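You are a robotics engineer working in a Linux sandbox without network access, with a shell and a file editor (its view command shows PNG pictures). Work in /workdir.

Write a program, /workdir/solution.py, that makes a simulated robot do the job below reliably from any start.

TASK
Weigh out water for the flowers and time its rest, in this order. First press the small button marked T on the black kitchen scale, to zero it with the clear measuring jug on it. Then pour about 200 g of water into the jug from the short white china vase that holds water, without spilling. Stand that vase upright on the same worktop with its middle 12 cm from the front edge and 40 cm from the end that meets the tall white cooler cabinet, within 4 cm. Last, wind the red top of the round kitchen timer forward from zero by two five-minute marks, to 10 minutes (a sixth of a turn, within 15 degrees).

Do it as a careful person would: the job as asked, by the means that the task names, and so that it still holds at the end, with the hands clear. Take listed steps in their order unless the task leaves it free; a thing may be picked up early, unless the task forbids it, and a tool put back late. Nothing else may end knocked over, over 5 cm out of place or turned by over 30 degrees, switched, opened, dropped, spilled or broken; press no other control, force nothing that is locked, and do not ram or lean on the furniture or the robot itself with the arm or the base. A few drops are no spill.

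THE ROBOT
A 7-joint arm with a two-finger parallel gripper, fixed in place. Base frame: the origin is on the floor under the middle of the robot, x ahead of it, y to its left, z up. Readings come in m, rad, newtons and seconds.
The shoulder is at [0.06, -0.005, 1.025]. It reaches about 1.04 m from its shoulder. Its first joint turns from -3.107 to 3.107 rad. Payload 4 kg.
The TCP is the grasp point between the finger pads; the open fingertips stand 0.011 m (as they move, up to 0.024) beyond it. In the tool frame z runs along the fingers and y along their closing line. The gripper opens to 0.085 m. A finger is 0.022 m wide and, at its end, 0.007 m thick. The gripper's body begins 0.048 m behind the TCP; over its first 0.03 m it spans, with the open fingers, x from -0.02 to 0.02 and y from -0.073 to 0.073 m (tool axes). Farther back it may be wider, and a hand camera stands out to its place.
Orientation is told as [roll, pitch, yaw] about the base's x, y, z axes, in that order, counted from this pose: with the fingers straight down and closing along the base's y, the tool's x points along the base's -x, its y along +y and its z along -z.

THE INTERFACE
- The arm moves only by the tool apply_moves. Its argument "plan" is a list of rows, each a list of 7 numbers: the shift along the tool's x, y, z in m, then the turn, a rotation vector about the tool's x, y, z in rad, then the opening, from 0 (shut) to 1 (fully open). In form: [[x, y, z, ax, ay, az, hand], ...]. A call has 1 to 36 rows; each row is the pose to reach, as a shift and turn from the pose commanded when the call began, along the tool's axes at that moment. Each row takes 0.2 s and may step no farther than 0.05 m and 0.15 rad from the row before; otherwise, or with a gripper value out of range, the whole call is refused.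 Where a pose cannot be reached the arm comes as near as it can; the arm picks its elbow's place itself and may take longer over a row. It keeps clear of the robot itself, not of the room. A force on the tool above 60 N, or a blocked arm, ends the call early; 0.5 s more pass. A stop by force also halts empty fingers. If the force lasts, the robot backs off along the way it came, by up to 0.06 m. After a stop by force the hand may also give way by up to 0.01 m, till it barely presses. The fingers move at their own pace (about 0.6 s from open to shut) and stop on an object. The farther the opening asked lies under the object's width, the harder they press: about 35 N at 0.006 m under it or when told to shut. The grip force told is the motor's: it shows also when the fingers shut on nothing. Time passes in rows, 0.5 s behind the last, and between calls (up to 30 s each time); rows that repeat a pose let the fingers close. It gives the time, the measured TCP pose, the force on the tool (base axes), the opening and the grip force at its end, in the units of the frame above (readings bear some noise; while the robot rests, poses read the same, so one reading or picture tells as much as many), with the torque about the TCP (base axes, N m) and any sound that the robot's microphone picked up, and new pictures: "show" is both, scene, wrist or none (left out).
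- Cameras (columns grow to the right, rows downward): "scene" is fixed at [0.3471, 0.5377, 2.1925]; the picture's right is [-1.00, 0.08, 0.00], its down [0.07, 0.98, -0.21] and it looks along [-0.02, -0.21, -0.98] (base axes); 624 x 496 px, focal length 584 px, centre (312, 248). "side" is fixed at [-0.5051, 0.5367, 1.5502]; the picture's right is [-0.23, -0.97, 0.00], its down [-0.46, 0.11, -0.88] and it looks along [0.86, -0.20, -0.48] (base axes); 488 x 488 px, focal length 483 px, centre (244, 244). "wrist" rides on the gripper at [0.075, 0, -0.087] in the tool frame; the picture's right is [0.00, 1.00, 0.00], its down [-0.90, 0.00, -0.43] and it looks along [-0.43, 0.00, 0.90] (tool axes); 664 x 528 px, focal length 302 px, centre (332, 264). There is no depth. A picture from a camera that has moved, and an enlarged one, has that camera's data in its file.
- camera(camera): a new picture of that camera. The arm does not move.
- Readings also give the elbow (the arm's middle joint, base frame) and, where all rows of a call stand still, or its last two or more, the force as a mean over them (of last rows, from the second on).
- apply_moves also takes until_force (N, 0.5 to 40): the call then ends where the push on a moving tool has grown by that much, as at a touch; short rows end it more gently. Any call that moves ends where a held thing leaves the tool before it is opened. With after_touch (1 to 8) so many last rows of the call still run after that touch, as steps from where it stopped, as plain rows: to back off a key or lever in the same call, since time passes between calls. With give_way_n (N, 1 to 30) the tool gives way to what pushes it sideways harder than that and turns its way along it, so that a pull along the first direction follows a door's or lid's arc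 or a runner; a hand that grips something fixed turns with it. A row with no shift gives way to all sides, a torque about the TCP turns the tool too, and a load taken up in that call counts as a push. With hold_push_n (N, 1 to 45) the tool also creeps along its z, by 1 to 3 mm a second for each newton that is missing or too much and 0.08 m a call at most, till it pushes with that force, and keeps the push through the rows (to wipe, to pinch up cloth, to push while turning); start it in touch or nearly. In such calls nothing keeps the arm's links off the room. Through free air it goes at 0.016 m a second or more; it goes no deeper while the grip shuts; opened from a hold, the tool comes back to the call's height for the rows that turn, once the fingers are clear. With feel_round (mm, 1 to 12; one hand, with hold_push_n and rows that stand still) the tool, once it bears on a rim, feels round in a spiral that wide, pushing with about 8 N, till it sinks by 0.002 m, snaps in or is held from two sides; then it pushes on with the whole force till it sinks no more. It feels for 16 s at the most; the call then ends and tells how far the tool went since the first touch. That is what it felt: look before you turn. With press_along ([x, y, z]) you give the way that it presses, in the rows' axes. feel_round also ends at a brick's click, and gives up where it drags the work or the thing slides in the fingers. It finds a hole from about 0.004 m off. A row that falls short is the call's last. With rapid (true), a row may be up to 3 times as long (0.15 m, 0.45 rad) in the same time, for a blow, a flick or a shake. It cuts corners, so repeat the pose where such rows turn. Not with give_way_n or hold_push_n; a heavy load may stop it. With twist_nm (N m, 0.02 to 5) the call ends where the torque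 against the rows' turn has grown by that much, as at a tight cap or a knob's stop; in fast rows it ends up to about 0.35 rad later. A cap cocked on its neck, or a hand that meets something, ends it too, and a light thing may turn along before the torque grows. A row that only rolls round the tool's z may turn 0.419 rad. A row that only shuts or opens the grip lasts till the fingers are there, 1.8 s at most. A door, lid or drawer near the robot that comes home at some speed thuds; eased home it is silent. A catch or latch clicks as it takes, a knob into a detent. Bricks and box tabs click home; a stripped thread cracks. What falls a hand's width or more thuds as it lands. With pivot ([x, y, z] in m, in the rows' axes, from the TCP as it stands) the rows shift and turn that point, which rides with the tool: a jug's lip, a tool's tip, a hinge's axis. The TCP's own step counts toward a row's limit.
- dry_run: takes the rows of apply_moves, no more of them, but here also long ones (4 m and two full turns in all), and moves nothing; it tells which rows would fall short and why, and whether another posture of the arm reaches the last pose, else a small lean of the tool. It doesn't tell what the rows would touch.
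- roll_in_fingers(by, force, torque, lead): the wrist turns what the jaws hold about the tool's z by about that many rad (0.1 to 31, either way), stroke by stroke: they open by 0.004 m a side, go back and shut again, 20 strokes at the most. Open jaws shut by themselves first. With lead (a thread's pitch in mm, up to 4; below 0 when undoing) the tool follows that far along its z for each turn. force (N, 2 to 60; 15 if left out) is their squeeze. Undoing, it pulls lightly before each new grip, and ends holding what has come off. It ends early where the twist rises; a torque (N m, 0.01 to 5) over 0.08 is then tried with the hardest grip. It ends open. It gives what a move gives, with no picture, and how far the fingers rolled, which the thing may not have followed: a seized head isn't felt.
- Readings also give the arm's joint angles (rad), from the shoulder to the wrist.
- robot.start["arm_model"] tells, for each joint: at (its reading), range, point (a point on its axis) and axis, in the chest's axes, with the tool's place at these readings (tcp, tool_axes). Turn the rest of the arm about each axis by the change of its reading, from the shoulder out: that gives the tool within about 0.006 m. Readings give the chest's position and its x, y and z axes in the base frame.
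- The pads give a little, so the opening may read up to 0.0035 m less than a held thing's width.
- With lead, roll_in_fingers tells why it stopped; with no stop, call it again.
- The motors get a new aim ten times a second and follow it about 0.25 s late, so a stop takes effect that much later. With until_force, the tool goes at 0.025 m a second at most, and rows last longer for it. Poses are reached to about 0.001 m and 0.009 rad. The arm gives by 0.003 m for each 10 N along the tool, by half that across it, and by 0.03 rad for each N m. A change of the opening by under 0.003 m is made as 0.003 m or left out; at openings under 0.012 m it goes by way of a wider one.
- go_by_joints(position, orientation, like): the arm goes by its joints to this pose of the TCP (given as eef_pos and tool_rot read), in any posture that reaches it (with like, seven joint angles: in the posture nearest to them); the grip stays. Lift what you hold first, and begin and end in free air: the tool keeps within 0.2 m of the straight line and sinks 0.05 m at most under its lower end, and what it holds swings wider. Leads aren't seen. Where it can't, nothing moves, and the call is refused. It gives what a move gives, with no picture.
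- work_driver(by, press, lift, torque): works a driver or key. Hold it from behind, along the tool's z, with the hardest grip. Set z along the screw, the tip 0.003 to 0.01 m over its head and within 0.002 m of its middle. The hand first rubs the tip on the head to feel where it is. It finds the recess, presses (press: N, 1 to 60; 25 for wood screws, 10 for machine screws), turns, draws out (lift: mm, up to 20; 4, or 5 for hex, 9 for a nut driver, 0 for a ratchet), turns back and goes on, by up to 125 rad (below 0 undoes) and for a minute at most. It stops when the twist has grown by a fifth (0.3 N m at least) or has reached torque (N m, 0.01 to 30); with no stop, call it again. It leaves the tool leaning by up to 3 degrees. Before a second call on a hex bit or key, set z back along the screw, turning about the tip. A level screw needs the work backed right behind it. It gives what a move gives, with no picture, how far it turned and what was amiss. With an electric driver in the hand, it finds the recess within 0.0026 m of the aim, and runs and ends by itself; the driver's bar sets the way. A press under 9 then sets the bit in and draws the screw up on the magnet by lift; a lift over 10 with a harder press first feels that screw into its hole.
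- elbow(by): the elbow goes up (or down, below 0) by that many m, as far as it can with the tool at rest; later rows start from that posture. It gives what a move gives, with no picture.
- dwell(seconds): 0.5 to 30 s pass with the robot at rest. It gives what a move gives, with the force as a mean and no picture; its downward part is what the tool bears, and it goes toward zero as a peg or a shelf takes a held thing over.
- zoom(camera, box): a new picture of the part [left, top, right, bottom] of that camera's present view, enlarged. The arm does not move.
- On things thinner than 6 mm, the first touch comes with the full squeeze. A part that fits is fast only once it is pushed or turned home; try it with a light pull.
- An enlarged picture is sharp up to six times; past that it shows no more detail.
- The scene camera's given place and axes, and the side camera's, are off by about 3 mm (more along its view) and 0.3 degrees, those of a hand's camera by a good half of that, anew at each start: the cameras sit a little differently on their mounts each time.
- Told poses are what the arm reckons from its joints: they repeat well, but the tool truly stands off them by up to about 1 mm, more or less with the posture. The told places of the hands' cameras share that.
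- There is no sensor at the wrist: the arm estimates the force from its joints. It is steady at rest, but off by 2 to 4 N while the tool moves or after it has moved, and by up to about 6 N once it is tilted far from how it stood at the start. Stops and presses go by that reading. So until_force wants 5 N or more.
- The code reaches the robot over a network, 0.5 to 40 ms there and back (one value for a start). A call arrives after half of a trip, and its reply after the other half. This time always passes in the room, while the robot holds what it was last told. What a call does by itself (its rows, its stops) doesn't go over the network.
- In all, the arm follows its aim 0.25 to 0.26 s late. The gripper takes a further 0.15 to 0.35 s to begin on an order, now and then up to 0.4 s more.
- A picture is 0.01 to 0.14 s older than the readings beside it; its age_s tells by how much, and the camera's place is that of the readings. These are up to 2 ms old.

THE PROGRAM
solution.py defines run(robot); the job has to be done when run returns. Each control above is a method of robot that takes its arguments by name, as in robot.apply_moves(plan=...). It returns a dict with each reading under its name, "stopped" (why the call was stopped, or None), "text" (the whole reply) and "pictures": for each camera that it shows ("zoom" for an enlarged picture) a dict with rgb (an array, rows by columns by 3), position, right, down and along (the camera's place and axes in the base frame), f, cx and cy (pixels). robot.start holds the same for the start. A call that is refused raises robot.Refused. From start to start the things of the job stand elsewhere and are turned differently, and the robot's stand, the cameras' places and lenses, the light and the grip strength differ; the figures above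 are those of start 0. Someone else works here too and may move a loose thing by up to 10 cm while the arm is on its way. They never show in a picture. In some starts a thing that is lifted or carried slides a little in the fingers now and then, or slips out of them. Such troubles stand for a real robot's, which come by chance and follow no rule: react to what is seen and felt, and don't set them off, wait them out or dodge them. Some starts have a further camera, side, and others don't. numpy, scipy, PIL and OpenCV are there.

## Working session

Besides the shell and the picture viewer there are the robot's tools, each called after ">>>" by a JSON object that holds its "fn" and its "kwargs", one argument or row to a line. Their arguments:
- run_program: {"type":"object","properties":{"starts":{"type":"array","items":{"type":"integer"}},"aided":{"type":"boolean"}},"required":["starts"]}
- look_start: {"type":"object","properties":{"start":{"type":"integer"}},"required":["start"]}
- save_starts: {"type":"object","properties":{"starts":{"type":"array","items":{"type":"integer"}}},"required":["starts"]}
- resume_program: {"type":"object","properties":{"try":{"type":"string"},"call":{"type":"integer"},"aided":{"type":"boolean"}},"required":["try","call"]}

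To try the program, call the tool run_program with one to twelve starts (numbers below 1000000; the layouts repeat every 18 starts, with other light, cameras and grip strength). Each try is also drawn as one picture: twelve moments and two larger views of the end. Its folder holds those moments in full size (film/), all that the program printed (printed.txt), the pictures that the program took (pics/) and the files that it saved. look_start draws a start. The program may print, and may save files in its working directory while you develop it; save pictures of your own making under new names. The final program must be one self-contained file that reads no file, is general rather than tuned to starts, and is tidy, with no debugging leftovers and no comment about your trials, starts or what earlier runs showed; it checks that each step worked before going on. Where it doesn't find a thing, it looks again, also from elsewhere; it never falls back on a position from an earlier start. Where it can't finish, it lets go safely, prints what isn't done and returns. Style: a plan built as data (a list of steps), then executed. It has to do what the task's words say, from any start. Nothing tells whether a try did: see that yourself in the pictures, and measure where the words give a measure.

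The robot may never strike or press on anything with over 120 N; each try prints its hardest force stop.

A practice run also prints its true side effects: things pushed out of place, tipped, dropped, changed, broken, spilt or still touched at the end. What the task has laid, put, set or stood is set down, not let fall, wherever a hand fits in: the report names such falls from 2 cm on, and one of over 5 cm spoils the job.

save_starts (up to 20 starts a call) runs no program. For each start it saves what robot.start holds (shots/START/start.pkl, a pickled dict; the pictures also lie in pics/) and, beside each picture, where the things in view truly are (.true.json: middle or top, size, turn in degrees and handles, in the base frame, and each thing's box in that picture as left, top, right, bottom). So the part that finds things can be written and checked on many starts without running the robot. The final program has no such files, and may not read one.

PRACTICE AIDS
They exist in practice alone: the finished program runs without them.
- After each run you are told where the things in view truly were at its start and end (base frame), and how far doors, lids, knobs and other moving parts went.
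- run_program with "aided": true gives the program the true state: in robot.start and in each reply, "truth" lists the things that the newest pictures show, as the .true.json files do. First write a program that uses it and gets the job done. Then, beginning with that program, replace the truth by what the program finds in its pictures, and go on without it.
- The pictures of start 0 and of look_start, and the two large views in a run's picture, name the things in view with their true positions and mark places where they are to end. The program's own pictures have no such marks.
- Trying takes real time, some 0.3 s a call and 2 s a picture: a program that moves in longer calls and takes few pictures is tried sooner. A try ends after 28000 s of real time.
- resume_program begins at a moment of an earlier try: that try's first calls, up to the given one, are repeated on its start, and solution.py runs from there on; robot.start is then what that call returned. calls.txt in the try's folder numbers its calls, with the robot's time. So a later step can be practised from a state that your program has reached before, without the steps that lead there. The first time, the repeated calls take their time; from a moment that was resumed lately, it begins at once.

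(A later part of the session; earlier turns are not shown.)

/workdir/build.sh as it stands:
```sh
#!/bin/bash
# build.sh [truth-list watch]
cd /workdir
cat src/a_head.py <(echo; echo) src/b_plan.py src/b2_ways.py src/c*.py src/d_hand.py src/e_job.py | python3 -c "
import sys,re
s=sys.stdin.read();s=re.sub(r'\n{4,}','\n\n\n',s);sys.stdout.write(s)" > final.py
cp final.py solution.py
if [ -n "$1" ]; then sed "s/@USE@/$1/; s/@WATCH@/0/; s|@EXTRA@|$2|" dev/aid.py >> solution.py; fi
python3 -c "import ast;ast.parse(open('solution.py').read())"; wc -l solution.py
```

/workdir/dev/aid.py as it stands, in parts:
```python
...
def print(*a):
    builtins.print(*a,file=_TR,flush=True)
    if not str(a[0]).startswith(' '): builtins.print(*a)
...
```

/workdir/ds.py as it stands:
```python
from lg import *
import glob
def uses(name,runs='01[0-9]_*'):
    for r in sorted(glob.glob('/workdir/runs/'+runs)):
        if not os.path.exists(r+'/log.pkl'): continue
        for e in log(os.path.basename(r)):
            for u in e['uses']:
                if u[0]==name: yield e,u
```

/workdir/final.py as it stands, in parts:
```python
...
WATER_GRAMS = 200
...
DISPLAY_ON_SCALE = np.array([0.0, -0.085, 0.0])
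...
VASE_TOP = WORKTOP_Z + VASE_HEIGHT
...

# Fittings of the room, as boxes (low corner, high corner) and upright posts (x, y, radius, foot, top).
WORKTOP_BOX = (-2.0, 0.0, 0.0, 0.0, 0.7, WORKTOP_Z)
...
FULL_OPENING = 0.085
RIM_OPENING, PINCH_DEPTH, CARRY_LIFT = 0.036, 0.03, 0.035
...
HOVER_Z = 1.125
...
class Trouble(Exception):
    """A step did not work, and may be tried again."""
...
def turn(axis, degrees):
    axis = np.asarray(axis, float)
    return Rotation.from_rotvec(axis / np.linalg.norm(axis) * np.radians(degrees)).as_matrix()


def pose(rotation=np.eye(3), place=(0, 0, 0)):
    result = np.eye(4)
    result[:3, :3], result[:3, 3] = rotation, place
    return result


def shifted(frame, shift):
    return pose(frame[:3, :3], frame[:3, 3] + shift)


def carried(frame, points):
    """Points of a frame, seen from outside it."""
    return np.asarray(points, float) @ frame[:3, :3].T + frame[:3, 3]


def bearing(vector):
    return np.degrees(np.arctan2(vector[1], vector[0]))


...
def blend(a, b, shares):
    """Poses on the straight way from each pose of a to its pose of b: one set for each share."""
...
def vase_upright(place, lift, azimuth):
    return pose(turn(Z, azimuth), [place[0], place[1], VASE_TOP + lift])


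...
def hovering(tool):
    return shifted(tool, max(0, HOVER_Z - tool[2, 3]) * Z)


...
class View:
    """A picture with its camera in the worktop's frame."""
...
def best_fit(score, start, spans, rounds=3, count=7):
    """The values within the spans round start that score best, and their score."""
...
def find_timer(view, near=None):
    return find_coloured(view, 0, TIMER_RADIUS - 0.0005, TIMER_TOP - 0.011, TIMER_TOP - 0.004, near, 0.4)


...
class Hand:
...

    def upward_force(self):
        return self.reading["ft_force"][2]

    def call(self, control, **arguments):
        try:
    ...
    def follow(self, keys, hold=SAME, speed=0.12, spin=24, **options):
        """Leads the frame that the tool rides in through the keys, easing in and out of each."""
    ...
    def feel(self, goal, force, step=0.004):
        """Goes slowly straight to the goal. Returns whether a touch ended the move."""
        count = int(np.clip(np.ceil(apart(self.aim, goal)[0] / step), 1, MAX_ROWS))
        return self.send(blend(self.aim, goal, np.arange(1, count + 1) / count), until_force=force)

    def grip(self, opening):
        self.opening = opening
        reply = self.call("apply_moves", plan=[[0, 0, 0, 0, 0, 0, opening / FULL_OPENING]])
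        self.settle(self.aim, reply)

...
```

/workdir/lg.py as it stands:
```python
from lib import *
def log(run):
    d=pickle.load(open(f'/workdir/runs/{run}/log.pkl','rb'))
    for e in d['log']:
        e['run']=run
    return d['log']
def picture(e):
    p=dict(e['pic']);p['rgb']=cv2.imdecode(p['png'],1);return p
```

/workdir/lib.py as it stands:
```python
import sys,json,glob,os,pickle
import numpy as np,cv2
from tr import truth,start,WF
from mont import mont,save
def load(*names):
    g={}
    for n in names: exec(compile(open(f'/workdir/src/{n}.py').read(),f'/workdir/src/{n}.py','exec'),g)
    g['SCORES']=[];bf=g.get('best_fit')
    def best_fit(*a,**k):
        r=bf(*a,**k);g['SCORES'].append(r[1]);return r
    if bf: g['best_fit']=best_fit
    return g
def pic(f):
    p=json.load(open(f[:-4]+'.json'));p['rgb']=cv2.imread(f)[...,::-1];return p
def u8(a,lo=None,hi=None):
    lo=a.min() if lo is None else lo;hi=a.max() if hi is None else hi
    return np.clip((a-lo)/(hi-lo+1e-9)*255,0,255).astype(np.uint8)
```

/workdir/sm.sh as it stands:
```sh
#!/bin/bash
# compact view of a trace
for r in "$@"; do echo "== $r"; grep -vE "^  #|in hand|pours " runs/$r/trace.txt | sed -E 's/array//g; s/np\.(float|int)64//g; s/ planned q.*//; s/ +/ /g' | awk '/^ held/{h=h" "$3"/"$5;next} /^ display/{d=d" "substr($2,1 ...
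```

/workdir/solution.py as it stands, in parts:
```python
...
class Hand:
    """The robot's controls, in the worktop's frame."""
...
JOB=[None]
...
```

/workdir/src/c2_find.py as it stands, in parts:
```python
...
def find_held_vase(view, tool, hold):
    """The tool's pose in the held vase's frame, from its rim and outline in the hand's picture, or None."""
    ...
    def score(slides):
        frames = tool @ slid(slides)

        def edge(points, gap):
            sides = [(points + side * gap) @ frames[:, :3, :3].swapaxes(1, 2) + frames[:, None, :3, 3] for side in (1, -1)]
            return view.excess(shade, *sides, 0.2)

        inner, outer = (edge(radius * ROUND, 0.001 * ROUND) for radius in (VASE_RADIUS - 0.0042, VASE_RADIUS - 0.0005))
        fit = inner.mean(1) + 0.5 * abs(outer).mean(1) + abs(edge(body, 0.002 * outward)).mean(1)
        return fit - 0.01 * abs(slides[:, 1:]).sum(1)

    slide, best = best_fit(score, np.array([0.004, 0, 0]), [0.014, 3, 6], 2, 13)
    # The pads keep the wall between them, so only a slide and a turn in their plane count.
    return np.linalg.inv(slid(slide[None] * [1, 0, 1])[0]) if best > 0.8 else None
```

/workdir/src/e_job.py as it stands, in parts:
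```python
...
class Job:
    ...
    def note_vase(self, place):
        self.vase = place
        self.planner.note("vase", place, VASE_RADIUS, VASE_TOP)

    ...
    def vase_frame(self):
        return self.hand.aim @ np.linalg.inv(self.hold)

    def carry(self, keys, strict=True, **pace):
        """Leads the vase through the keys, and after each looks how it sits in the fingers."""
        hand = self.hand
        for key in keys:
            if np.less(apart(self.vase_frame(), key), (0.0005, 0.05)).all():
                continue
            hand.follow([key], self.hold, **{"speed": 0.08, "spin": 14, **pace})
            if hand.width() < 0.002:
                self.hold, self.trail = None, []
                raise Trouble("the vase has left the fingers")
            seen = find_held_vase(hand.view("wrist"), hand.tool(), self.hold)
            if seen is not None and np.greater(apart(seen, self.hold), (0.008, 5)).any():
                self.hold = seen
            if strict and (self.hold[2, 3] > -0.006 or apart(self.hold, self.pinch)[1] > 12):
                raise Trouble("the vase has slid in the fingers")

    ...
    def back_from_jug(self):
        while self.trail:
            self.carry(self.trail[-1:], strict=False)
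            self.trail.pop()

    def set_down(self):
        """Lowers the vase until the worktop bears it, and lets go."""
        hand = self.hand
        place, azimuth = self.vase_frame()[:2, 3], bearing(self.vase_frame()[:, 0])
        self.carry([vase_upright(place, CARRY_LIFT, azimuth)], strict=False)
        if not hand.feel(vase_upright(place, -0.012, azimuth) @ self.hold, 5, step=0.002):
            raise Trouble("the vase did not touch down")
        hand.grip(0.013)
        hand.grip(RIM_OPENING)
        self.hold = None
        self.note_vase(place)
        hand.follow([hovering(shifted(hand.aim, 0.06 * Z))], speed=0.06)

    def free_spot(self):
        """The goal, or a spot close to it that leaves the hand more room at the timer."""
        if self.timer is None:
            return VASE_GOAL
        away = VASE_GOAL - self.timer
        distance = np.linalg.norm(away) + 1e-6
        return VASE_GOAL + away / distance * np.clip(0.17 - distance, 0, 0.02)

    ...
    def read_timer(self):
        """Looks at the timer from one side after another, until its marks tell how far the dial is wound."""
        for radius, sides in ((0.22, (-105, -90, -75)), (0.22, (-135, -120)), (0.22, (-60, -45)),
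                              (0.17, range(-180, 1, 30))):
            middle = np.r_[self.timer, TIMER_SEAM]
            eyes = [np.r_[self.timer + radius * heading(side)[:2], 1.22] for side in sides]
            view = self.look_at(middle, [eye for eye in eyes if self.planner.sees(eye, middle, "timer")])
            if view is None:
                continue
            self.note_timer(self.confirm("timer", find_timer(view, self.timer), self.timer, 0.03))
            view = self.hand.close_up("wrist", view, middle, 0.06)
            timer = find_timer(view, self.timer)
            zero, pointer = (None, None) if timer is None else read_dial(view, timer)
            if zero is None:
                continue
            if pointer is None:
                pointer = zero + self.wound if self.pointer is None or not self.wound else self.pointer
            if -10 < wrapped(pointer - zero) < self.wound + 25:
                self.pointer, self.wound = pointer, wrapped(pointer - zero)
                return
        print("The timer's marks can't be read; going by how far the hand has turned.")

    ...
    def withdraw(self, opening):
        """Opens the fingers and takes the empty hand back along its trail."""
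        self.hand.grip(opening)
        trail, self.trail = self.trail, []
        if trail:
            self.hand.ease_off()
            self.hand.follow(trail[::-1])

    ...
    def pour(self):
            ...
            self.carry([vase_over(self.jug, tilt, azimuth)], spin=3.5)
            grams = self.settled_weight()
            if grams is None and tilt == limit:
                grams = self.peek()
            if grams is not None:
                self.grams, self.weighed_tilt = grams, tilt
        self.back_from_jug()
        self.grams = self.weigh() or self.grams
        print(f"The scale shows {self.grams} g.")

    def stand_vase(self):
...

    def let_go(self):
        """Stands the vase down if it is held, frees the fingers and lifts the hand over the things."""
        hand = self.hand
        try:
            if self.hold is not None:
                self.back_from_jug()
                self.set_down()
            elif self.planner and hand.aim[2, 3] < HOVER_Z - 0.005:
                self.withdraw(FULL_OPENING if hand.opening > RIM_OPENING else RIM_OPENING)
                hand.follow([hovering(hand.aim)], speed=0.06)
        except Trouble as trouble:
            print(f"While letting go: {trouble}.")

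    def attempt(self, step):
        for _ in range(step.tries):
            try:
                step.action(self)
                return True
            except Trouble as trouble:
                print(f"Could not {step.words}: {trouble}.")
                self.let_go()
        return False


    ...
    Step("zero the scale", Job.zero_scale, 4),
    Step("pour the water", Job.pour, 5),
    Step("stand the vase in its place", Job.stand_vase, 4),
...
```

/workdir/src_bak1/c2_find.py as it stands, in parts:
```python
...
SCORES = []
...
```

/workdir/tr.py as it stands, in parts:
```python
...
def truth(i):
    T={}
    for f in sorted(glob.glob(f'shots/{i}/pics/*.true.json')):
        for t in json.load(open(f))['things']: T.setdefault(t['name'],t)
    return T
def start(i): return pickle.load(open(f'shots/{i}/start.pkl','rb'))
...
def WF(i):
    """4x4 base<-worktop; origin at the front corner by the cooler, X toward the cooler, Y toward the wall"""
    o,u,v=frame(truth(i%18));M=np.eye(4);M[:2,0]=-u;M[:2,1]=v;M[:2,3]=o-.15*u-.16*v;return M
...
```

```bash
cd /workdir && python3 - <<'EOF'
def sub(a,b):
    global s
    assert s.count(a)==1,(a,s.count(a));s=s.replace(a,b)
def between(a,b,new):
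    global s
    i=s.index(a);j=s.index(b,i);s=s[:i]+new+s[j:]
f='src/c2_find.py';s=open(f).read()
sub('''    slide, best = best_fit(score, np.array([0.004, 0, 0]), [0.014, 3, 6], 2, 13)
''','''    fits = [best_fit(score, np.array([slide, 0, 0]), [0.014, 3, 6], 2, 13) for slide in (0.004, 0.032)]
    slide, best = max(fits, key=lambda fit: fit[1])
''')
open(f,'w').write(s)
f='src/e_job.py';s=open(f).read()
between("    def set_down","    def free_spot",'''    def set_down(self):
        """Lowers the vase until the worktop bears it, and lets go."""
        hand, frame = self.hand, self.vase_frame()
        place, azimuth = frame[:2, 3], bearing(frame[:, 0])
        self.carry([vase_upright(place, min(CARRY_LIFT, frame[2, 3] - VASE_TOP), azimuth)], strict=False)
        hand.feel(vase_upright(place, -0.025, azimuth) @ self.hold, 5, step=0.002)
        hand.grip(0.013)
        hand.grip(RIM_OPENING)
        self.hold = None
        self.note_vase(place)
        hand.follow([hovering(shifted(hand.aim, 0.06 * Z))], speed=0.06)

''')
between("    def let_go","    def attempt",'''    def let_go(self):
        """Stands the vase down if it is held, frees the fingers and lifts the hand over the things."""
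        hand = self.hand
        for _ in range(3):
            try:
                if self.hold is not None:
                    self.back_from_jug()
                    self.set_down()
                elif self.planner and hand.aim[2, 3] < HOVER_Z - 0.005:
                    self.withdraw(FULL_OPENING if hand.opening > RIM_OPENING else RIM_OPENING)
                    hand.follow([hovering(hand.aim)], speed=0.06)
                return
            except Trouble as trouble:
                print(f"While letting go: {trouble}.")

''')
open(f,'w').write(s)
EOF
cat > t5b.py <<'EOF'
from ds import *
import time
globals().update(load('a_head','c0_view','c1_read','c2_find'))
R=[];k=0
for e,u in uses('held','01[1245]_*'):
    k+=1
    if k%2: continue
    SCORES.clear();t=time.time();g=find_held_vase(View(picture(e),np.linalg.inv(e['to_base'])),*u[1]);R.append([*SCORES,time.time()-t])
    if SCORES[1]>SCORES[0]-.15: print(e['run'],e['n'],np.round(SCORES,2),g[2,3],u[1][1][2,3])
R=np.array(R);print(len(R),np.percentile(R,[0,5,50,95,100],axis=0).round(2),np.percentile(R[:,0]-R[:,1],[0,5,50]))
EOF
OMP_NUM_THREADS=1 python3 t5b.py
```

```text
011_start9 88 [1.08 0.99] -0.01842951514511972 -0.021407867578372874
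014_start100 35 [1.06 0.93] -0.028336520348061847 -0.03
217 [[1.02 0.69 0.3 ]
 [1.08 0.77 0.32]
 [1.31 0.98 0.38]
 [1.58 1.11 0.56]
 [1.72 1.27 0.62]] [0.09591049 0.19490804 0.35144087]
```

```bash
cd /workdir && python3 - <<'EOF'
f='src/c2_find.py';s=open(f).read()
a="        return fit - 0.01 * abs(slides[:, 1:]).sum(1)";assert a in s
s=s.replace(a,"        return fit - abs(slides) @ [2, 0.01, 0.01]");open(f,'w').write(s)
EOF
cat > dev/faults.py <<'EOF'

# ======== injected faults
FAULT=dict(vase=1,timer=1,carry=0)
def _off(name,shift):
    real=globals()['find_'+name]
    def f(view,*a):
        g=real(view,*a)
        if g is not None and not a and FAULT[name] and (name=='vase' or JOB[0].grams>100):
            FAULT[name]+=1
            if FAULT[name]>(1 if name=='vase' else 2): FAULT[name]=0
            print('FAULT: wrong',name);return g+shift
        return g
    globals()['find_'+name]=f
_off('vase',np.array([-.06,.06]));_off('timer',np.array([.05,-.06]))
_follow=Hand.follow
def follow(self,keys,*a,**k):
    _follow(self,keys,*a,**k)
    if JOB[0].hold is not None:
        FAULT['carry']+=1
        if FAULT['carry'] in DROPS:
            print('FAULT: drop');self.grip(0.02);self.grip(0)
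Hand.follow=follow
DROPS=(2,)
_run2=run
def run(robot):
    robot.start['pictures'].pop('side',None);_run2(robot)
EOF
./build.sh none && cat dev/faults.py >> solution.py
```

```text
1490 solution.py
```

>>> {"fn": "run_program", "kwargs": {
  "starts": [17,13],
  "aided": true
}}

```text
start 17: the program ran to its end; ended at 308 s after 163 calls; force stops 0; side effects: none; picture: runs/017_start17/film.png
truly, at the start (base frame, m): kitchen scale tare button middle [0.544, 0.098, 0.929], slid to -0.0 (shut 0.0, open 0.002); china posy vase middle [0.296, 0.475, 0.99], turned -98.0 degrees; measuring jug middle [0.568, 0.221, 1.0], turned 135.0 degrees; right sink unit worktop top [0.509, 0.464, 0.91], turned -45.0 degrees; dial middle [0.158, 0.544, 0.958], turned to 0.0 degrees (shut 0.0, open 355.0); kitchen scale middle [0.566, 0.198, 0.919], turned -45.0 degrees; flower cooler door middle [0.824, -0.261, 0.956], turned to 0.0 degrees (shut 0.0, open 112.0)
truly, at the end (base frame, m): kitchen scale tare button middle [0.544, 0.098, 0.929], slid to -0.0 (shut 0.0, open 0.002); china posy vase middle [0.36, 0.339, 0.99], turned -73.0 degrees; measuring jug middle [0.568, 0.221, 1.0], turned 135.0 degrees; right sink unit worktop top [0.509, 0.464, 0.91], turned -45.0 degrees; dial middle [0.158, 0.545, 0.958], turned to 61.0 degrees (shut 0.0, open 355.0); kitchen timer middle [0.158, 0.545, 0.927], turned 47.0 degrees; teaspoon middle [0.304, 0.686, 0.917], turned 135.0 degrees
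truly, parts that move: kitchen scale tare button slides from 0 (shut) to 2 (open) mm: -0 at the start, -0 to 1.8 on the way, -0 at the end; dial turns from 0 (shut) to 355 (open) degrees: 0 at the start, 0 to 62.1 on the way, 61 at the end; flower cooler door turns from 0 (shut) to 112 (open) degrees: 0 at the start, 0 to 0 on the way, 0 at the end; kettle lid turns from 0 (shut) to 82 (open) degrees: -0 at the start, -0 to -0 on the way, -0 at the end; top sink unit drawer slides from 0 (shut) to 475 (open) mm: 0 at the start, 0 to 0 on the way, 0 at the end; kettle switch turns from 0 (shut) to 14 (open) degrees: 0 at the start, 0 to 0 on the way, 0 at the end; second sink unit drawer slides from 0 (shut) to 475 (open) mm: 0 at the start, 0 to 0 on the way, 0 at the end
FAULT: wrong vase
Could not pour the water: the vase is not where it was.
FAULT: drop
Could not pour the water: the vase has slid in the fingers.
The scale shows 194 g.
The vase stands 0.6 cm from its place.
FAULT: wrong timer
FAULT: wrong timer
Could not wind the timer: the timer is not where it was.
The timer's dial is wound by 61 degrees.
The job is done.

start 13: the program ran to its end; ended at 310 s after 151 calls; force stops 0; side effects: none; picture: runs/017_start13/film.png
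truly, at the start (base frame, m): kitchen scale tare button middle [0.508, 0.134, 0.929], slid to -0.0 (shut 0.0, open 0.002); china posy vase middle [0.243, 0.535, 0.99], turned -40.0 degrees; measuring jug middle [0.533, 0.256, 1.0], turned 135.0 degrees; right sink unit worktop top [0.474, 0.499, 0.91], turned -45.0 degrees; dial middle [0.518, 0.455, 0.958], turned to 0.0 degrees (shut 0.0, open 355.0); kitchen scale middle [0.53, 0.233, 0.919], turned -45.0 degrees; kitchen timer middle [0.518, 0.455, 0.927], turned 73.0 degrees
truly, at the end (base frame, m): china posy vase middle [0.324, 0.381, 0.99], turned -26.0 degrees; measuring jug middle [0.533, 0.256, 1.0], turned 135.0 degrees; right sink unit worktop top [0.474, 0.499, 0.91], turned -45.0 degrees; dial middle [0.518, 0.456, 0.958], turned to 59.6 degrees (shut 0.0, open 355.0); kitchen scale middle [0.53, 0.233, 0.919], turned -45.0 degrees; kitchen timer middle [0.518, 0.456, 0.927], turned 72.0 degrees; lid middle [0.544, 0.587, 0.998], turned -45.0 degrees; top sink unit drawer middle [0.469, 0.414, 0.787], slid to 0.0 (shut 0.0, open 0.475); flower food tin middle [0.544, 0.587, 0.95], turned -45.0 degrees; kettle lid middle [0.771, 0.435, 1.125], turned to -0.0 degrees (shut 0.0, open 82.0); kettle middle [0.744, 0.428, 1.024], turned -165.0 degrees; kettle switch middle [0.695, 0.515, 0.948], turned to 0.0 degrees (shut 0.0, open 14.0)
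truly, parts that move: kitchen scale tare button slides from 0 (shut) to 2 (open) mm: -0 at the start, -0 to 1.8 on the way, -0 at the end; dial turns from 0 (shut) to 355 (open) degrees: 0 at the start, 0 to 60.9 on the way, 59.6 at the end; kettle lid turns from 0 (shut) to 82 (open) degrees: -0 at the start, -0 to -0 on the way, -0 at the end; top sink unit drawer slides from 0 (shut) to 475 (open) mm: 0 at the start, 0 to 0 on the way, 0 at the end; kettle switch turns from 0 (shut) to 14 (open) degrees: 0 at the start, 0 to 0 on the way, 0 at the end; second sink unit drawer slides from 0 (shut) to 475 (open) mm: 0 at the start, 0 to 0 on the way, 0 at the end
FAULT: wrong vase
Could not pour the water: the vase is not where it was.
FAULT: drop
Could not pour the water: the vase has slid in the fingers.
The scale shows 201 g.
The vase stands 0.1 cm from its place.
FAULT: wrong timer
FAULT: wrong timer
Could not wind the timer: the timer is not where it was.
The timer's dial is wound by 62 degrees.
The job is done.
```

```bash
cd /workdir && for r in 017_start17 017_start13; do grep -A16 "FAULT: drop" runs/$r/trace.txt | sed -E 's/ T \[.*\] q \[[^]]*\]//' | cut -c1-170; done; ./sm.sh 017_start17 | grep -E "disp|held|way"
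```

```text
FAULT: drop
  #37 apply_moves t=102.9 tcp [-0.41   0.118  1.077] w 0.0204 F [ 2.7 -1.3  2.4]  
  #38 apply_moves t=104.7 tcp [-0.411  0.119  1.075] w 0.0063 F [-0.9  1.6  0.3]  
     in hand [-0.0013  0.0004 -0.0323] tilt 1 cmd 0.7 [0.912, 1.073]
     held depth 0.0056 turned 1.8 [1.29]
Could not pour the water: the vase has slid in the fingers.
  #40 apply_moves t=106.0 tcp [-0.411  0.118  1.075] w 0.0063 F [-0.9 -0.4 -1.6]  
     in hand [-0.002   0.0007 -0.0314] tilt 2 cmd 1.9 [0.911, 1.075]
     held depth 0.0062 turned 2.2 [1.05]
  #42 apply_moves t=108.0 tcp [-0.41   0.117  1.073] w 0.0063 F [ 0.2 -2.1  0. ] stopped in row 5: the force on the tool changed by as much as was asked; the commanded po
  #43 apply_moves t=109.9 tcp [-0.411  0.118  1.07 ] w 0.0132 F [-0.3 -1.2  0.8]  
  #44 apply_moves t=111.0 tcp [-0.411  0.117  1.07 ] w 0.036 F [-0.3 -1.3  0.7]  
  #45 apply_moves t=112.9 tcp [-0.411  0.117  1.131] w 0.036 F [-1.6 -0.4 -1.4]  
  #46 go_by_joints t=122.2 tcp [-0.5    0.15   1.264] w 0.036 F [ 0.6 -1.6  1.1]  
   way None cost 1.08 own 0.66 of 14 planned q [ 0.61  0.37 -0.94  0.88  0.52  1.71  2.61]
     find timer wrist  [-0.6879  0.1188] ('true', array([-0.6869,  0.1223])) err 3.6 [0.98 0.95]
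     find tin wrist  [-0.3905  0.4321] ('true', array([-0.39,  0.42])) err 12.1 [0.59 0.4 ]
FAULT: drop
  #33 apply_moves t=93.5 tcp [-0.421  0.119  1.077] w 0.0205 F [ 0.8 -1.5  1.3]  
  #34 apply_moves t=95.5 tcp [-0.421  0.118  1.074] w 0.0053 F [-0.7  0.6 -1.5]  
     in hand [-0.0025  0.0013 -0.0324] tilt 1 cmd 0.9 [0.911, 1.072]
     held depth -0.0001 turned 1.8 [1.31]
Could not pour the water: the vase has slid in the fingers.
  #36 apply_moves t=96.7 tcp [-0.421  0.119  1.074] w 0.0053 F [-0.5  0.8 -0.4]  
     in hand [-0.002   0.0014 -0.0319] tilt 1 cmd 1.6 [0.911, 1.073]
     held depth -0.0041 turned 1.8 [0.93]
  #38 apply_moves t=98.9 tcp [-0.421  0.118  1.073] w 0.0053 F [-1.4 -0.8  0.5] stopped in row 6: the force on the tool changed by as much as was asked; the commanded pos
  #39 apply_moves t=101.3 tcp [-0.421  0.118  1.071] w 0.0129 F [-0.5  1.3  0.9]  
  #40 apply_moves t=102.4 tcp [-0.421  0.118  1.071] w 0.0361 F [-0.4  1.1  0.9]  
  #41 apply_moves t=104.3 tcp [-0.421  0.119  1.131] w 0.0361 F [-0.5  1.3 -1. ]  
  #42 go_by_joints t=114.2 tcp [-0.499  0.15   1.264] w 0.0361 F [-0.6  0.5  0.8]  
   way None cost 1.17 own 0.66 of 11 planned q [ 0.82  0.44 -0.91  0.78  0.61  1.77  2.51]
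     find timer wrist  [-0.3171  0.3076] ('true', array([-0.3161,  0.3093])) err 2.0 [0.98 0.79]
     find tin wrist  [-0.3897  0.4264] ('true', array([-0.39,  0.42])) err 6.4 [0.55 0.33]
 way None cost 1.04 own 0.76 of 66
 way (180, 90, 40) cost 1.66 own 0.80 of 144
 way None cost 0.87 own 0.59 of 68
 disp sc:0
 way None cost 0.99 own 0.66 of 16
 way -60 cost 2.90 own 0.39 of 18
 way None cost 1.16 own 0.66 of 14
 way -30 cost 2.61 own 0.25 of 19
 held 0.0330/0.2
 held 0.0056/1.8
 held 0.0062/2.2
 way None cost 1.08 own 0.66 of 14
 way 0 cost 2.29 own 0.09 of 19
 held 0.0353/0.8 0.0358/0.8 0.0358/1.0
 held 0.0317/1.2 0.0371/1.6 0.0317/1.2 0.0317/1.2 0.0371/1.6 0.0307/1.4 0.0371/1.6 0.0317/1.0 0.0315/1.1 0.0312/1.0 0.0330/0.2 0.0302/1.2 0.0368/1.3 0.0302/1.6 0.0353/0.8
 disp sc:None wr:0 sc:None wr:None sc:None wr:None sc:None wr:None sc:None wr:None sc:0 sc:0 sc:0 sc:47 sc:132 sc:186 sc:195 sc:194 sc:None wr:194
 held 0.0353/0.8
 way None cost 1.05 own 0.66 of 14
 way None cost 1.36 own 0.87 of 69
 way None cost 1.03 own 0.66 of 14
 way None cost 0.96 own 0.57 of 92
 way (204, 0, (62.0), 0, 0) cost 0.46 own 0.00 of 208
 way None cost 1.08 own 0.34 of 89
```

```bash
cd /workdir && python3 - <<'EOF'
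def sub(a,b):
    global s
    assert s.count(a)==1,(a,s.count(a));s=s.replace(a,b)
f='src/e_job.py';s=open(f).read()
sub("self.hold[2, 3] > -0.006","self.hold[2, 3] > -0.009")
sub('''        hand.feel(vase_upright(place, -0.025, azimuth) @ self.hold, 5, step=0.002)
''','''        for force in (5, 8):
            hand.feel(vase_upright(place, -0.025, azimuth) @ self.hold, force, step=0.002)
            if self.vase_frame()[2, 3] < VASE_TOP + 0.012:
                break
''')
sub('''        print(f"The scale shows {self.grams} g.")
''','''        if self.grams < WATER_GRAMS - 12:
            raise Trouble("there is too little in the jug")
        print(f"The scale shows {self.grams} g" + (", which is too much." if self.grams > WATER_GRAMS + 15 else "."))
''')
sub('Job.pour, 5)','Job.pour, 6)')
sub('''            timer = find_timer(view, self.timer)
            zero''','''            timer = view and find_timer(view, self.timer)
            zero''')
open(f,'w').write(s)
EOF
./build.sh && cat > rnd.py <<'EOF'
from lib import *
r=np.random.default_rng(int(sys.argv[1]));jobs=[]
while len(jobs)<int(sys.argv[2]):
    i=len(jobs)%18;T=truth(i);Wi=np.linalg.inv(WF(i));f=lambda n:(Wi@np.r_[T[n]['centre'],1])[:2]
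    a=r.uniform(0,6.28);d=(r.uniform(.05,.1)*np.array([np.cos(a),np.sin(a)])).round(2);z=np.zeros(2)
    dv,dt=(d,z) if r.random()<.5 else (z,d)
    v,t=f('china posy vase')+dv,f('dial')+dt;n=np.linalg.norm
    ok=n(v-t)>.1 and n(v-[-.39,.42])>.125 and n(t-[-.39,.42])>.105 and .06<v[1]<.55 and .045<t[1]<.56 and -.76<t[0]<-.28 and n(t-[-.4,.12])>.11 and n(t-[-.59,.46])>.09
    if ok or (not dt.any() and n(v-t)>.1 and n(v-[-.39,.42])>.125 and .06<v[1]): jobs.append((i,tuple(dv.tolist()),tuple(dt.tolist())))
print(jobs)
EOF
OMP_NUM_THREADS=1 timeout 570 python3 mock.py "$(python3 rnd.py 1 54)" | sed -E 's/np\.(float|int)64//g; s/\.0000[0-9]+//g' | cut -c1-260
```

```text
1385 solution.py
0 [-0.1  -0.01] [0. 0.] 195s cpu 16 1.1 (180, 90, 40):1.7 0.9 1.0 0:3.8 pour(40, 0)e0:3.1 1.1 0.5 1.2 0.6 0.2 (120, 30, 62, 0, 0):1.1 0.8 1.2 0.6 0.2 [] 
1 [ 0.06 -0.02] [0. 0.] 173s cpu 17 0.7 (0, 90, 40):1.6 0.7 1.1 -30:4.1 pour(40, 0)e0:3.3 1.2 1.5 1.1 0.9 0.3 (168, 0, 62, 0, 0):0.6 1.5 1.1 0.9 0.3 [] 
2 [0. 0.] [ 0.03 -0.06] 179s cpu 15 0.8 (0, 90, 40):1.6 0.7 1.1 -60:6.1L pour(40, 0)e0:3.3 1.2 1.0 0.7 0.6 0.3 (204, 0, 62, 0, 0):0.6 1.0 1.2 0.6 0.3 [] 
3 [-0.04  0.08] [0. 0.] 181s cpu 19 0.8 (0, 90, 40):1.6 0.7 1.0 -90:3.1 pour(40, 0)e0:1.6 1.1 0.7 0.9 0.5 0.2 (108, 58, (62), 0, 0):2.0 0.7 0.9 0.8 0.3 [] 
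4 [-0.05  0.02] [0. 0.] 172s cpu 16 0.7 (0, 90, 40):1.6 0.7 1.0 0:3.7 pour(40, 0)e0:2.9 1.1 0.6 0.7 0.7 0.3 (120, 15, 62, 0, 0):0.8 0.8 0.7 0.7 0.3 [] 
5 [0. 0.] [0.02 0.06] 173s cpu 17 1.0 (0, 90, 40):1.6 0.7 1.0 30:3.2 pour(40, 0)e0:2.3 1.0 0.7 0.7 0.6 0.3 (144, 15, 62, 0, 0):0.7 0.8 0.6 0.7 0.3 [] 
6 [0. 0.] [-0.01  0.07] 190s cpu 14 1.3 (0, 90, 40):1.6 0.7 1.0 -60:2.7 pour(40, 0)e0:1.9 1.0 0.5 1.2 0.5 0.1 (108, 30, 62, 0, 0):1.6 0.8 1.1 0.5 0.1 [] 
7 [0. 0.] [ 0.08 -0.02] 151s cpu 14 1.3 (0, 90, 40):1.6 0.7 0.9 -30:4.2 pour(40, 0)e0:3.5 0.8 0.4 (96, 15, 62, 0, 0):0.6 0.5 [] 
8 [0. 0.] [-0.06 -0.01] 172s cpu 20 0.8 (0, 90, 40):1.6 0.7 1.3 -60:5.1 pour(40, 0)e0:4.1 1.4 0.5 0.5 0.6 0.3 (108, 15, (62), 0.1, 10):1.6 0.8 0.5 0.6 0.3 [] 
9 [0.07 0.02] [0. 0.] 199s cpu 28 0.8 (0, 90, 40):1.6 0.7 1.0 0:6.2L 0:2.4 pour(40, 0)e0:1.7 1.0 0.6 0.7 0.6 0.2 (36, 0, (62), 0, 25):1.2 0.6 0.7 0.6 0.2 [] 
10 [0. 0.] [-0.05 -0.03] 176s cpu 19 1.2 (270, 90, 40):1.7 0.8 1.3 0:2.7 pour(40, 0)e0:2.2 1.4 0.5 0.5 0.6 0.3 (84, 15, (62), 0.1, 10):1.5 0.8 0.7 0.6 0.3 [] 
11 [0. 0.] [-0.08 -0.  ] 184s cpu 11 0.7 (0, 90, 40):1.6 0.7 1.0 -30:4.1 pour(40, 0)e0:3.5 1.1 0.7 1.2 0.7 0.2 (120, 15, 62, 0, 0):0.8 0.9 1.2 0.7 0.2 [] 
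12 [0. 0.] [ 0.01 -0.06] 155s cpu 9 0.8 (0, 90, 40):1.6 0.7 0.9 -120:3.2 pour(40, 0)e0:1.9 0.9 0.5 (204, 0, 62, 0, 0):0.3 0.5 [] 
14 [0. 0.] [-0.01  0.05] 172s cpu 28 1.2 (270, 60, 40):1.9 1.1 0.9 0:4.5L pour(52, 0)e0:2.9 0.9 0.5 0.6 0.6 0.1 (60, 45, (23), 0.1, 10):3.6 0.7 0.5 0.6 0.2 (72, 45, (41), 0.1, 10):2.9 0.7 0.6 0.6 0.1 [] 
15 [-0.02 -0.09] [0. 0.] 179s cpu 14 1.0 (180, 90, 40):1.7 0.9 1.0 0:2.1 pour(40, 0)e0:1.5 1.1 0.7 0.8 0.5 0.1 (120, 58, (62), 0, 0):2.1 0.6 0.9 0.9 0.2 [] 
13 [0. 0.] [0.02 0.05] 248s cpu 45 0.8 (0, 90, 40):1.7 0.7 1.1 -30:4.4 pour(40, 0)e0:3.5 1.1 0.6 0.9 0.7 0.5 (132, 15, (33), 0, 25):3.9 0.6 0.8 0.7 0.5 (108, 15, (23.0), 0, 25):3.1 0.6 0.8 0.7 0.5 (108, 15, (9.999999999995993), 0, 25):2.3 0.6 0.8 0.7 0.5 [] 
16 [ 0.06 -0.01] [0. 0.] 136s cpu 12 0.8 (180, 90, 40):1.7 0.9 0.9 0:3.8 pour(40, 0)e0:3.4 0.9 0.4 (84, 30, 62, 0, 0):0.9 0.5 [] 
17 [0. 0.] [ 0.06 -0.04] 189s cpu 14 1.1 (180, 90, 40):1.7 0.9 1.0 -30:2.5 pour(40, 0)e0:1.7 1.1 1.3 1.4 0.8 0.1 (228, 0, 62, 0, 0):0.6 1.2 1.3 0.8 0.1 [] 
0 [0. 0.] [0.08 0.01] 175s cpu 13 1.1 (180, 90, 40):1.7 0.9 1.0 0:3.7 pour(40, 0)e0:3.1 1.1 0.5 0.8 0.6 0.3 (108, 15, 62, 0, 0):1.0 0.8 0.8 0.6 0.3 [] 
1 [0.   0.09] [0. 0.] 196s cpu 22 0.7 (0, 90, 40):1.6 0.7 1.1 -60:4.2L 0:3.6 pour(40, 0)e0:3.4 1.2 1.5 1.1 0.9 0.3 (168, 0, 62, 0, 0):0.6 1.5 1.1 0.9 0.3 [] 
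2 [0. 0.] [ 0.03 -0.05] 192s cpu 12 0.8 (0, 90, 40):1.6 0.7 1.1 -60:6.1L pour(40, 0)e0:3.3 1.2 1.0 0.7 0.6 0.3 (168, 0, 62, 0, 0):0.7 1.0 1.2 0.6 0.3 [] 
4 [-0.02 -0.05] [0. 0.] 169s cpu 11 0.7 (0, 90, 40):1.6 0.7 1.0 30:3.5 pour(40, 0)e0:2.9 1.1 0.6 0.7 0.7 0.3 (120, 15, 62, 0, 0):0.8 0.8 0.7 0.7 0.3 [] 
3 [0.04 0.06] [0. 0.] 181s cpu 13 0.8 (0, 90, 40):1.6 0.7 1.0 -90:2.9 pour(40, 0)e0:1.6 1.1 0.7 0.9 0.5 0.2 (108, 58, (62), 0, 0):2.0 0.7 0.9 0.8 0.3 [] 
6 [0.06 0.05] [0. 0.] 186s cpu 11 1.3 (0, 90, 40):1.6 0.7 1.0 -90:3.3 pour(40, 0)e0:2.0 1.0 0.5 0.9 0.6 0.3 (108, 15, 62, 0, 0):1.0 0.8 0.9 0.6 0.3 [] 
5 [0.06 0.  ] [0. 0.] 180s cpu 13 1.0 (0, 90, 40):1.6 0.7 1.0 30:3.1 pour(40, 0)e0:2.3 1.0 1.1 1.1 0.7 0.4 (252, 0, 62, 0, 0):0.4 1.0 1.3 0.7 0.4 [] 
7 [-0.01 -0.08] [0. 0.] 176s cpu 13 1.3 (0, 90, 40):1.6 0.7 0.9 0:4.0 pour(40, 0)e0:3.5 0.8 0.4 0.9 0.6 0.2 (120, 15, 62, 0, 0):0.8 0.6 0.8 0.6 0.2 [] 
8 [-0.04  0.06] [0. 0.] 175s cpu 15 0.8 (0, 90, 40):1.6 0.7 1.3 -60:6.5L pour(40, 0)e0:3.3 1.4 0.5 0.5 0.7 0.3 (84, 15, (62), 0.1, 10):1.5 0.8 0.7 0.7 0.3 [] 
10 [-0.02 -0.05] [0. 0.] 191s cpu 11 1.2 (270, 90, 40):1.7 0.8 1.3 0:2.8 pour(40, 0)e0:2.2 1.4 0.5 0.5 0.7 0.5 (84, 30, 62, 0, 0):2.5 0.6 0.8 0.7 0.5 [] 
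9 [ 0.06 -0.  ] [0. 0.] 201s cpu 20 0.8 (0, 90, 40):1.6 0.7 1.0 -30:4.7L 0:1.9 pour(40, 0)e0:1.7 1.0 0.6 0.7 0.6 0.2 (36, 0, (62), 0, 25):1.2 0.6 0.7 0.6 0.2 [] 
11 [0. 0.] [-0.08 -0.05] 183s cpu 12 0.7 (0, 90, 40):1.6 0.7 1.0 -30:4.1 pour(40, 0)e0:3.5 1.1 0.9 1.3 0.7 0.3 (132, 15, 62, 0, 0):0.8 1.1 1.3 0.7 0.3 [] 
12 [-0.05  0.05] [0. 0.] 149s cpu 8 0.8 (0, 90, 40):1.6 0.7 0.9 -60:5.1L pour(40, 0)e0:2.1 1.0 0.4 (132, 15, 62, 0, 0):0.6 0.4 [] 
13 [0.05 0.04] [0. 0.] 181s cpu 16 0.8 (0, 90, 40):1.7 0.7 1.1 -60:4.7 pour(40, 0)e0:3.5 1.1 0.5 0.5 0.7 0.5 (108, 15, (62), 0.1, 10):1.0 0.5 0.7 0.7 0.3 [] 
15 [-0.09 -0.  ] [0. 0.] 181s cpu 12 1.0 (180, 90, 40):1.7 0.9 1.0 -30:2.3 pour(40, 0)e0:1.5 1.1 0.7 0.8 0.5 0.1 (120, 58, (62), 0, 0):2.1 0.6 0.9 0.9 0.2 [] 
14 [-0.06  0.  ] [0. 0.] 220s cpu 33 1.2 (270, 60, 40):1.9 1.1 0.9 30:4.6L pour(52, 0)e0:2.9 0.9 0.4 0.6 0.5 0.1 (36, 58, (23), 0.1, 10):6.2 0.6 0.5 0.7 0.2 (36, 58, (23.0), 0.2, 0):5.5 0.6 0.5 0.7 0.2 (24, 58, (20), 0, 25):4.5 0.7 0.5 0.7 0.2 [] 
16 [ 0.07 -0.02] [0. 0.] 136s cpu 10 0.8 (180, 90, 40):1.7 0.9 0.9 0:3.8 pour(40, 0)e0:3.4 0.9 0.4 (84, 30, 62, 0, 0):0.9 0.5 [] 
17 [0. 0.] [ 0.03 -0.05] 190s cpu 9 1.1 (180, 90, 40):1.7 0.9 1.0 -30:2.5 pour(40, 0)e0:1.7 1.1 1.3 1.2 0.8 0.3 (144, 0, 62, 0, 0):0.7 1.3 1.2 0.8 0.3 [] 
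0 [0.03 0.06] [0. 0.] 198s cpu 9 1.1 (180, 90, 40):1.7 0.9 1.0 -60:3.9 pour(40, 0)e0:3.1 1.1 0.5 1.2 0.6 0.2 (120, 30, 62, 0, 0):1.1 0.8 1.2 0.6 0.2 [] 
1 [0. 0.] [-0.03  0.07] 177s cpu 9 0.7 (0, 90, 40):1.6 0.7 1.1 -60:4.7 pour(40, 0)e0:3.4 1.2 1.1 0.8 0.8 0.3 (156, 0, 62, 0, 0):0.7 1.2 0.8 0.8 0.3 [] 
2 [0. 0.] [0.03 0.09] 176s cpu 8 0.8 (0, 90, 40):1.6 0.7 1.1 -60:6.2L pour(40, 0)e0:3.3 1.2 0.5 0.9 0.6 0.3 (96, 30, 62, 0, 0):1.1 0.8 0.9 0.6 0.3 [] 
4 [ 0.04 -0.03] [0. 0.] 169s cpu 9 0.7 (0, 90, 40):1.6 0.7 1.0 30:3.4 pour(40, 0)e0:2.9 1.1 0.6 0.7 0.7 0.3 (120, 15, 62, 0, 0):0.8 0.8 0.7 0.7 0.3 [] 
3 [-0.05  0.06] [0. 0.] 177s cpu 12 0.8 (0, 90, 40):1.6 0.7 1.0 -60:2.6 pour(40, 0)e0:1.5 1.1 0.7 0.9 0.5 0.2 (108, 58, (62), 0, 0):2.0 0.7 0.9 0.8 0.3 [] 
5 [0. 0.] [ 0.06 -0.  ] 180s cpu 11 1.0 (0, 90, 40):1.6 0.7 1.0 30:3.2 pour(40, 0)e0:2.3 1.0 1.1 1.4 0.7 0.4 (216, 0, 62, 0, 0):0.4 0.8 1.2 0.7 0.4 [] 
6 [-0.06  0.07] [0. 0.] 187s cpu 10 1.3 (0, 90, 40):1.6 0.7 1.0 -90:3.2 pour(40, 0)e0:2.1 1.0 0.5 0.9 0.6 0.3 (108, 15, 62, 0, 0):1.0 0.8 0.9 0.6 0.3 [] 
8 [0. 0.] [0.04 0.04] 213s cpu 11 0.8 (0, 90, 40):1.6 0.7 1.3 -60:4.9 pour(40, 0)e0:4.1 1.4 0.5 0.5 0.7 0.5 (84, 30, 62, 0, 0):2.3 0.7 0.8 0.7 0.5 [] 
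7 [-0.06  0.02] [0. 0.] 183s cpu 13 1.3 (0, 90, 40):1.6 0.7 0.9 -60:4.2 pour(40, 0)e0:3.4 0.9 0.4 0.9 0.6 0.2 (120, 15, 62, 0, 0):0.8 0.6 0.8 0.6 0.2 [] 
10 [0. 0.] [ 0.01 -0.08] 165s cpu 15 1.2 (270, 90, 40):1.7 0.8 1.3 0:2.7 pour(40, 0)e0:2.2 1.4 0.5 0.7 0.3 (108, 0, (62), 0, 25):2.2 0.5 0.5 0.3 [] 
9 [-0.02  0.09] [0. 0.] 205s cpu 19 0.8 (0, 90, 40):1.6 0.7 1.0 -30:6.1L 0:2.0 pour(40, 0)e0:1.7 1.0 0.6 0.7 0.6 0.2 (36, 0, (62), 0, 25):1.2 0.6 0.7 0.6 0.2 [] 
11 [0. 0.] [-0.05 -0.02] 163s cpu 9 0.7 (0, 90, 40):1.6 0.7 1.0 -30:4.1 pour(40, 0)e0:3.5 1.1 0.9 1.0 0.7 0.3 (216, 0, 62, 0, 0):0.6 0.9 1.0 0.7 0.3 [] 
12 [0.04 0.06] [0. 0.] 164s cpu 12 0.8 (0, 90, 40):1.6 0.7 0.9 -30:5.2L 0:2.5 pour(40, 0)e0:1.7 1.0 0.4 (132, 15, 62, 0, 0):0.6 0.4 [] 
13 [-0.01 -0.06] [0. 0.] 177s cpu 15 0.8 (0, 90, 40):1.7 0.7 1.1 0:4.1 pour(40, 0)e0:3.5 1.1 0.5 0.5 0.7 0.5 (108, 15, (62), 0.1, 10):1.0 0.5 0.7 0.7 0.3 [] 
15 [ 0.05 -0.08] [0. 0.] 177s cpu 11 1.0 (180, 90, 40):1.7 0.9 1.0 0:2.0 pour(40, 0)e0:1.5 1.1 0.7 0.8 0.5 0.1 (120, 58, (62), 0, 0):2.1 0.6 0.9 0.9 0.2 [] 
16 [0.05 0.05] [0. 0.] 139s cpu 7 0.8 (180, 90, 40):1.7 0.9 0.9 -60:3.9 pour(40, 0)e0:3.5 0.9 0.4 (84, 30, 62, 0, 0):0.9 0.5 [] 
14 [0.06 0.02] [0. 0.] 219s cpu 29 1.2 (270, 60, 40):1.9 1.1 0.9 0:4.5L pour(52, 0)e0:2.9 0.9 0.4 0.6 0.5 0.1 (36, 58, (23), 0.1, 10):6.2 0.6 0.5 0.7 0.2 (36, 58, (23.0), 0.2, 0):5.5 0.6 0.5 0.7 0.2 (24, 58, (20), 0, 25):4.5 0.7 0.5 0.7 0.2 [] 
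17 [0. 0.] [-0.01  0.05] 178s cpu 8 1.1 (180, 90, 40):1.7 0.9 1.0 -30:2.5 pour(40, 0)e0:1.7 1.1 0.6 0.9 0.6 0.3 (132, 15, 62, 0, 0):0.8 0.8 0.8 0.6 0.3 [] 
```

```bash
cd /workdir && python3 -m pyflakes final.py 2>&1 | head; awk 'length>120{print FILENAME":"FNR": "length": "$0}' src/*.py; python3 - <<'EOF'
import ast,re,collections
s=open('final.py').read();t=ast.parse(s)
names=[n.name for n in ast.walk(t) if isinstance(n,(ast.FunctionDef,ast.ClassDef))]
for n in t.body:
    if isinstance(n,ast.Assign):
        for x in ast.walk(n.targets[0]):
            if isinstance(x,ast.Name):names.append(x.id)
    if isinstance(n,(ast.Import,ast.ImportFrom)): names+=[a.asname or a.name for a in n.names]
print([n for n in names if len(re.findall(r'\b'+n+r'\b',s))<2])
print([a for a,c in collections.Counter(re.findall(r'self\.(\w+)',s)).items() if c<2 and len(re.findall(r'\.'+a+r'\b',s))<2 and 'def '+a not in s])
EOF
```

```text
python3.13: No module named pyflakes
src/b2_ways.py:68: 121:     first, last = (hovering(pose(turn(X, tip) @ key[:3, :3], key[:3, 3] - back * key[:3, 2])) for key in (before, after))
src/b_plan.py:136: 123:             samples += [(leg, frames) for frames in blend(keys[:, leg], keys[:, leg + 1], np.arange(1, count + 1) / count)]
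src/c1_read.py:43: 121:         yield [cv2.warpAffine(ink, np.array([[zoom, 0, width / 2 + middle * em - 22 * zoom], [0, zoom, 47 - 33 * zoom]]),
src/c1_read.py:53: 126:             fits = sorted((cv2.matchTemplate(cell, image, cv2.TM_CCOEFF_NORMED).max(), sign) for sign, image in signs.items())
src/c2_find.py:21: 124:     inside, outside = (middles + (DISPLAY_ON_SCALE + points + side * min(gap, 0.003) * outward) @ spins for side in (-1, 1))
src/c2_find.py:65: 126:     return carried(np.linalg.inv(frame), points[0])[:, 0], (np.tanh(strength) ** 2 * seen).sum(0) / max(seen.sum(0).max(), 60)
src/c2_find.py:174: 123:             sides = [(points + side * gap) @ frames[:, :3, :3].swapaxes(1, 2) + frames[:, None, :3, 3] for side in (1, -1)]
['upward_force']
[]
```

```bash
cd /workdir && python3 - <<'EOF'
def sub(f,a,b):
    s=open(f).read();assert s.count(a)==1,(a,s.count(a));open(f,'w').write(s.replace(a,b))
sub('src/b2_ways.py','''    first, last = (hovering(pose(turn(X, tip) @ key[:3, :3], key[:3, 3] - back * key[:3, 2])) for key in (before, after))
''','''    first, last = (hovering(pose(turn(X, tip) @ key[:3, :3], key[:3, 3] - back * key[:3, 2]))
                   for key in (before, after))
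''')
sub('src/b_plan.py','''            samples += [(leg, frames) for frames in blend(keys[:, leg], keys[:, leg + 1], np.arange(1, count + 1) / count)]
''','''            shares = np.arange(1, count + 1) / count
            samples += [(leg, frames) for frames in blend(keys[:, leg], keys[:, leg + 1], shares)]
''')
sub('src/c1_read.py','''        yield [cv2.warpAffine(ink, np.array([[zoom, 0, width / 2 + middle * em - 22 * zoom], [0, zoom, 47 - 33 * zoom]]),
                              (46, 66), flags=cv2.INTER_LINEAR | cv2.WARP_INVERSE_MAP) for middle in middles]
''','''        cuts = [np.array([[zoom, 0, width / 2 + middle * em - 22 * zoom], [0, zoom, 47 - 33 * zoom]])
                for middle in middles]
        yield [cv2.warpAffine(ink, cut, (46, 66), flags=cv2.INTER_LINEAR | cv2.WARP_INVERSE_MAP) for cut in cuts]
''')
sub('src/c1_read.py','''            fits = sorted((cv2.matchTemplate(cell, image, cv2.TM_CCOEFF_NORMED).max(), sign) for sign, image in signs.items())
''','''            fits = sorted((cv2.matchTemplate(cell, image, cv2.TM_CCOEFF_NORMED).max(), sign)
                          for sign, image in signs.items())
''')
sub('src/c2_find.py','''    inside, outside = (middles + (DISPLAY_ON_SCALE + points + side * min(gap, 0.003) * outward) @ spins for side in (-1, 1))
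''','''    inside, outside = (middles + (DISPLAY_ON_SCALE + points + side * min(gap, 0.003) * outward) @ spins
                       for side in (-1, 1))
''')
sub('src/c2_find.py','''    return carried(np.linalg.inv(frame), points[0])[:, 0], (np.tanh(strength) ** 2 * seen).sum(0) / max(seen.sum(0).max(), 60)
''','''    shares = (np.tanh(strength) ** 2 * seen).sum(0) / max(seen.sum(0).max(), 60)
    return carried(np.linalg.inv(frame), points[0])[:, 0], shares
''')
sub('src/c2_find.py','''            sides = [(points + side * gap) @ frames[:, :3, :3].swapaxes(1, 2) + frames[:, None, :3, 3] for side in (1, -1)]
''','''            sides = [(points + side * gap) @ frames[:, :3, :3].swapaxes(1, 2) + frames[:, None, :3, 3]
                     for side in (1, -1)]
''')
sub('src/d_hand.py','''    def upward_force(self):
        return self.reading["ft_force"][2]

''','')
sub('src/a_head.py','# Fittings of the room, as boxes','# Zones that the arm keeps out of, as boxes')
sub('src/a_head.py','as boxes (low corner, high corner) and upright posts (x, y, radius, foot, top).','as boxes (low corner, high corner) and posts (x, y, radius, foot, top).')
EOF
echo >> src/c1_read.py; echo >> src/b2_ways.py; echo >> src/b2_ways.py; ./build.sh none; grep -n -B3 "^# -----" final.py | head -50
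```

```text
1501 solution.py
73-    """A step did not work, and may be tried again."""
74-
75-
76:# ---------------------------------------------------------------- geometry
--
156-    return np.array(rims + [[0, 0, -0.045, 0.047], [0, 0, -0.08, 0.045], [0, 0, -0.12, 0.043]])
157-
158-
159:# ---------------------------------------------------------------- choosing ways for the arm
--
443-        leans, hovers = (-15, 0, 15, 30, 45, 58), [(0, 0), (0, 25), (0.1, 10), (0.2, 0)]
444-
445-
446:# ---------------------------------------------------------------- pictures
--
514-    return start, scores.max()
515-
516-
517:# ---------------------------------------------------------------- reading the scale
--
575-    return None
576-
577-
578:# ---------------------------------------------------------------- finding things
--
764-    return np.linalg.inv(slid(slide[None] * [1, 0, 1])[0]) if best > 0.8 else None
765-
766-
767:# ---------------------------------------------------------------- reading the timer
--
793-    return zero, bearings[red].mean() if 8 < red.sum() < 40 else None
794-
795-
796:# ---------------------------------------------------------------- moving the robot
--
904-        return View(reply["pictures"]["zoom"], self.from_base)
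905-
906-
907:# ---------------------------------------------------------------- the job
```

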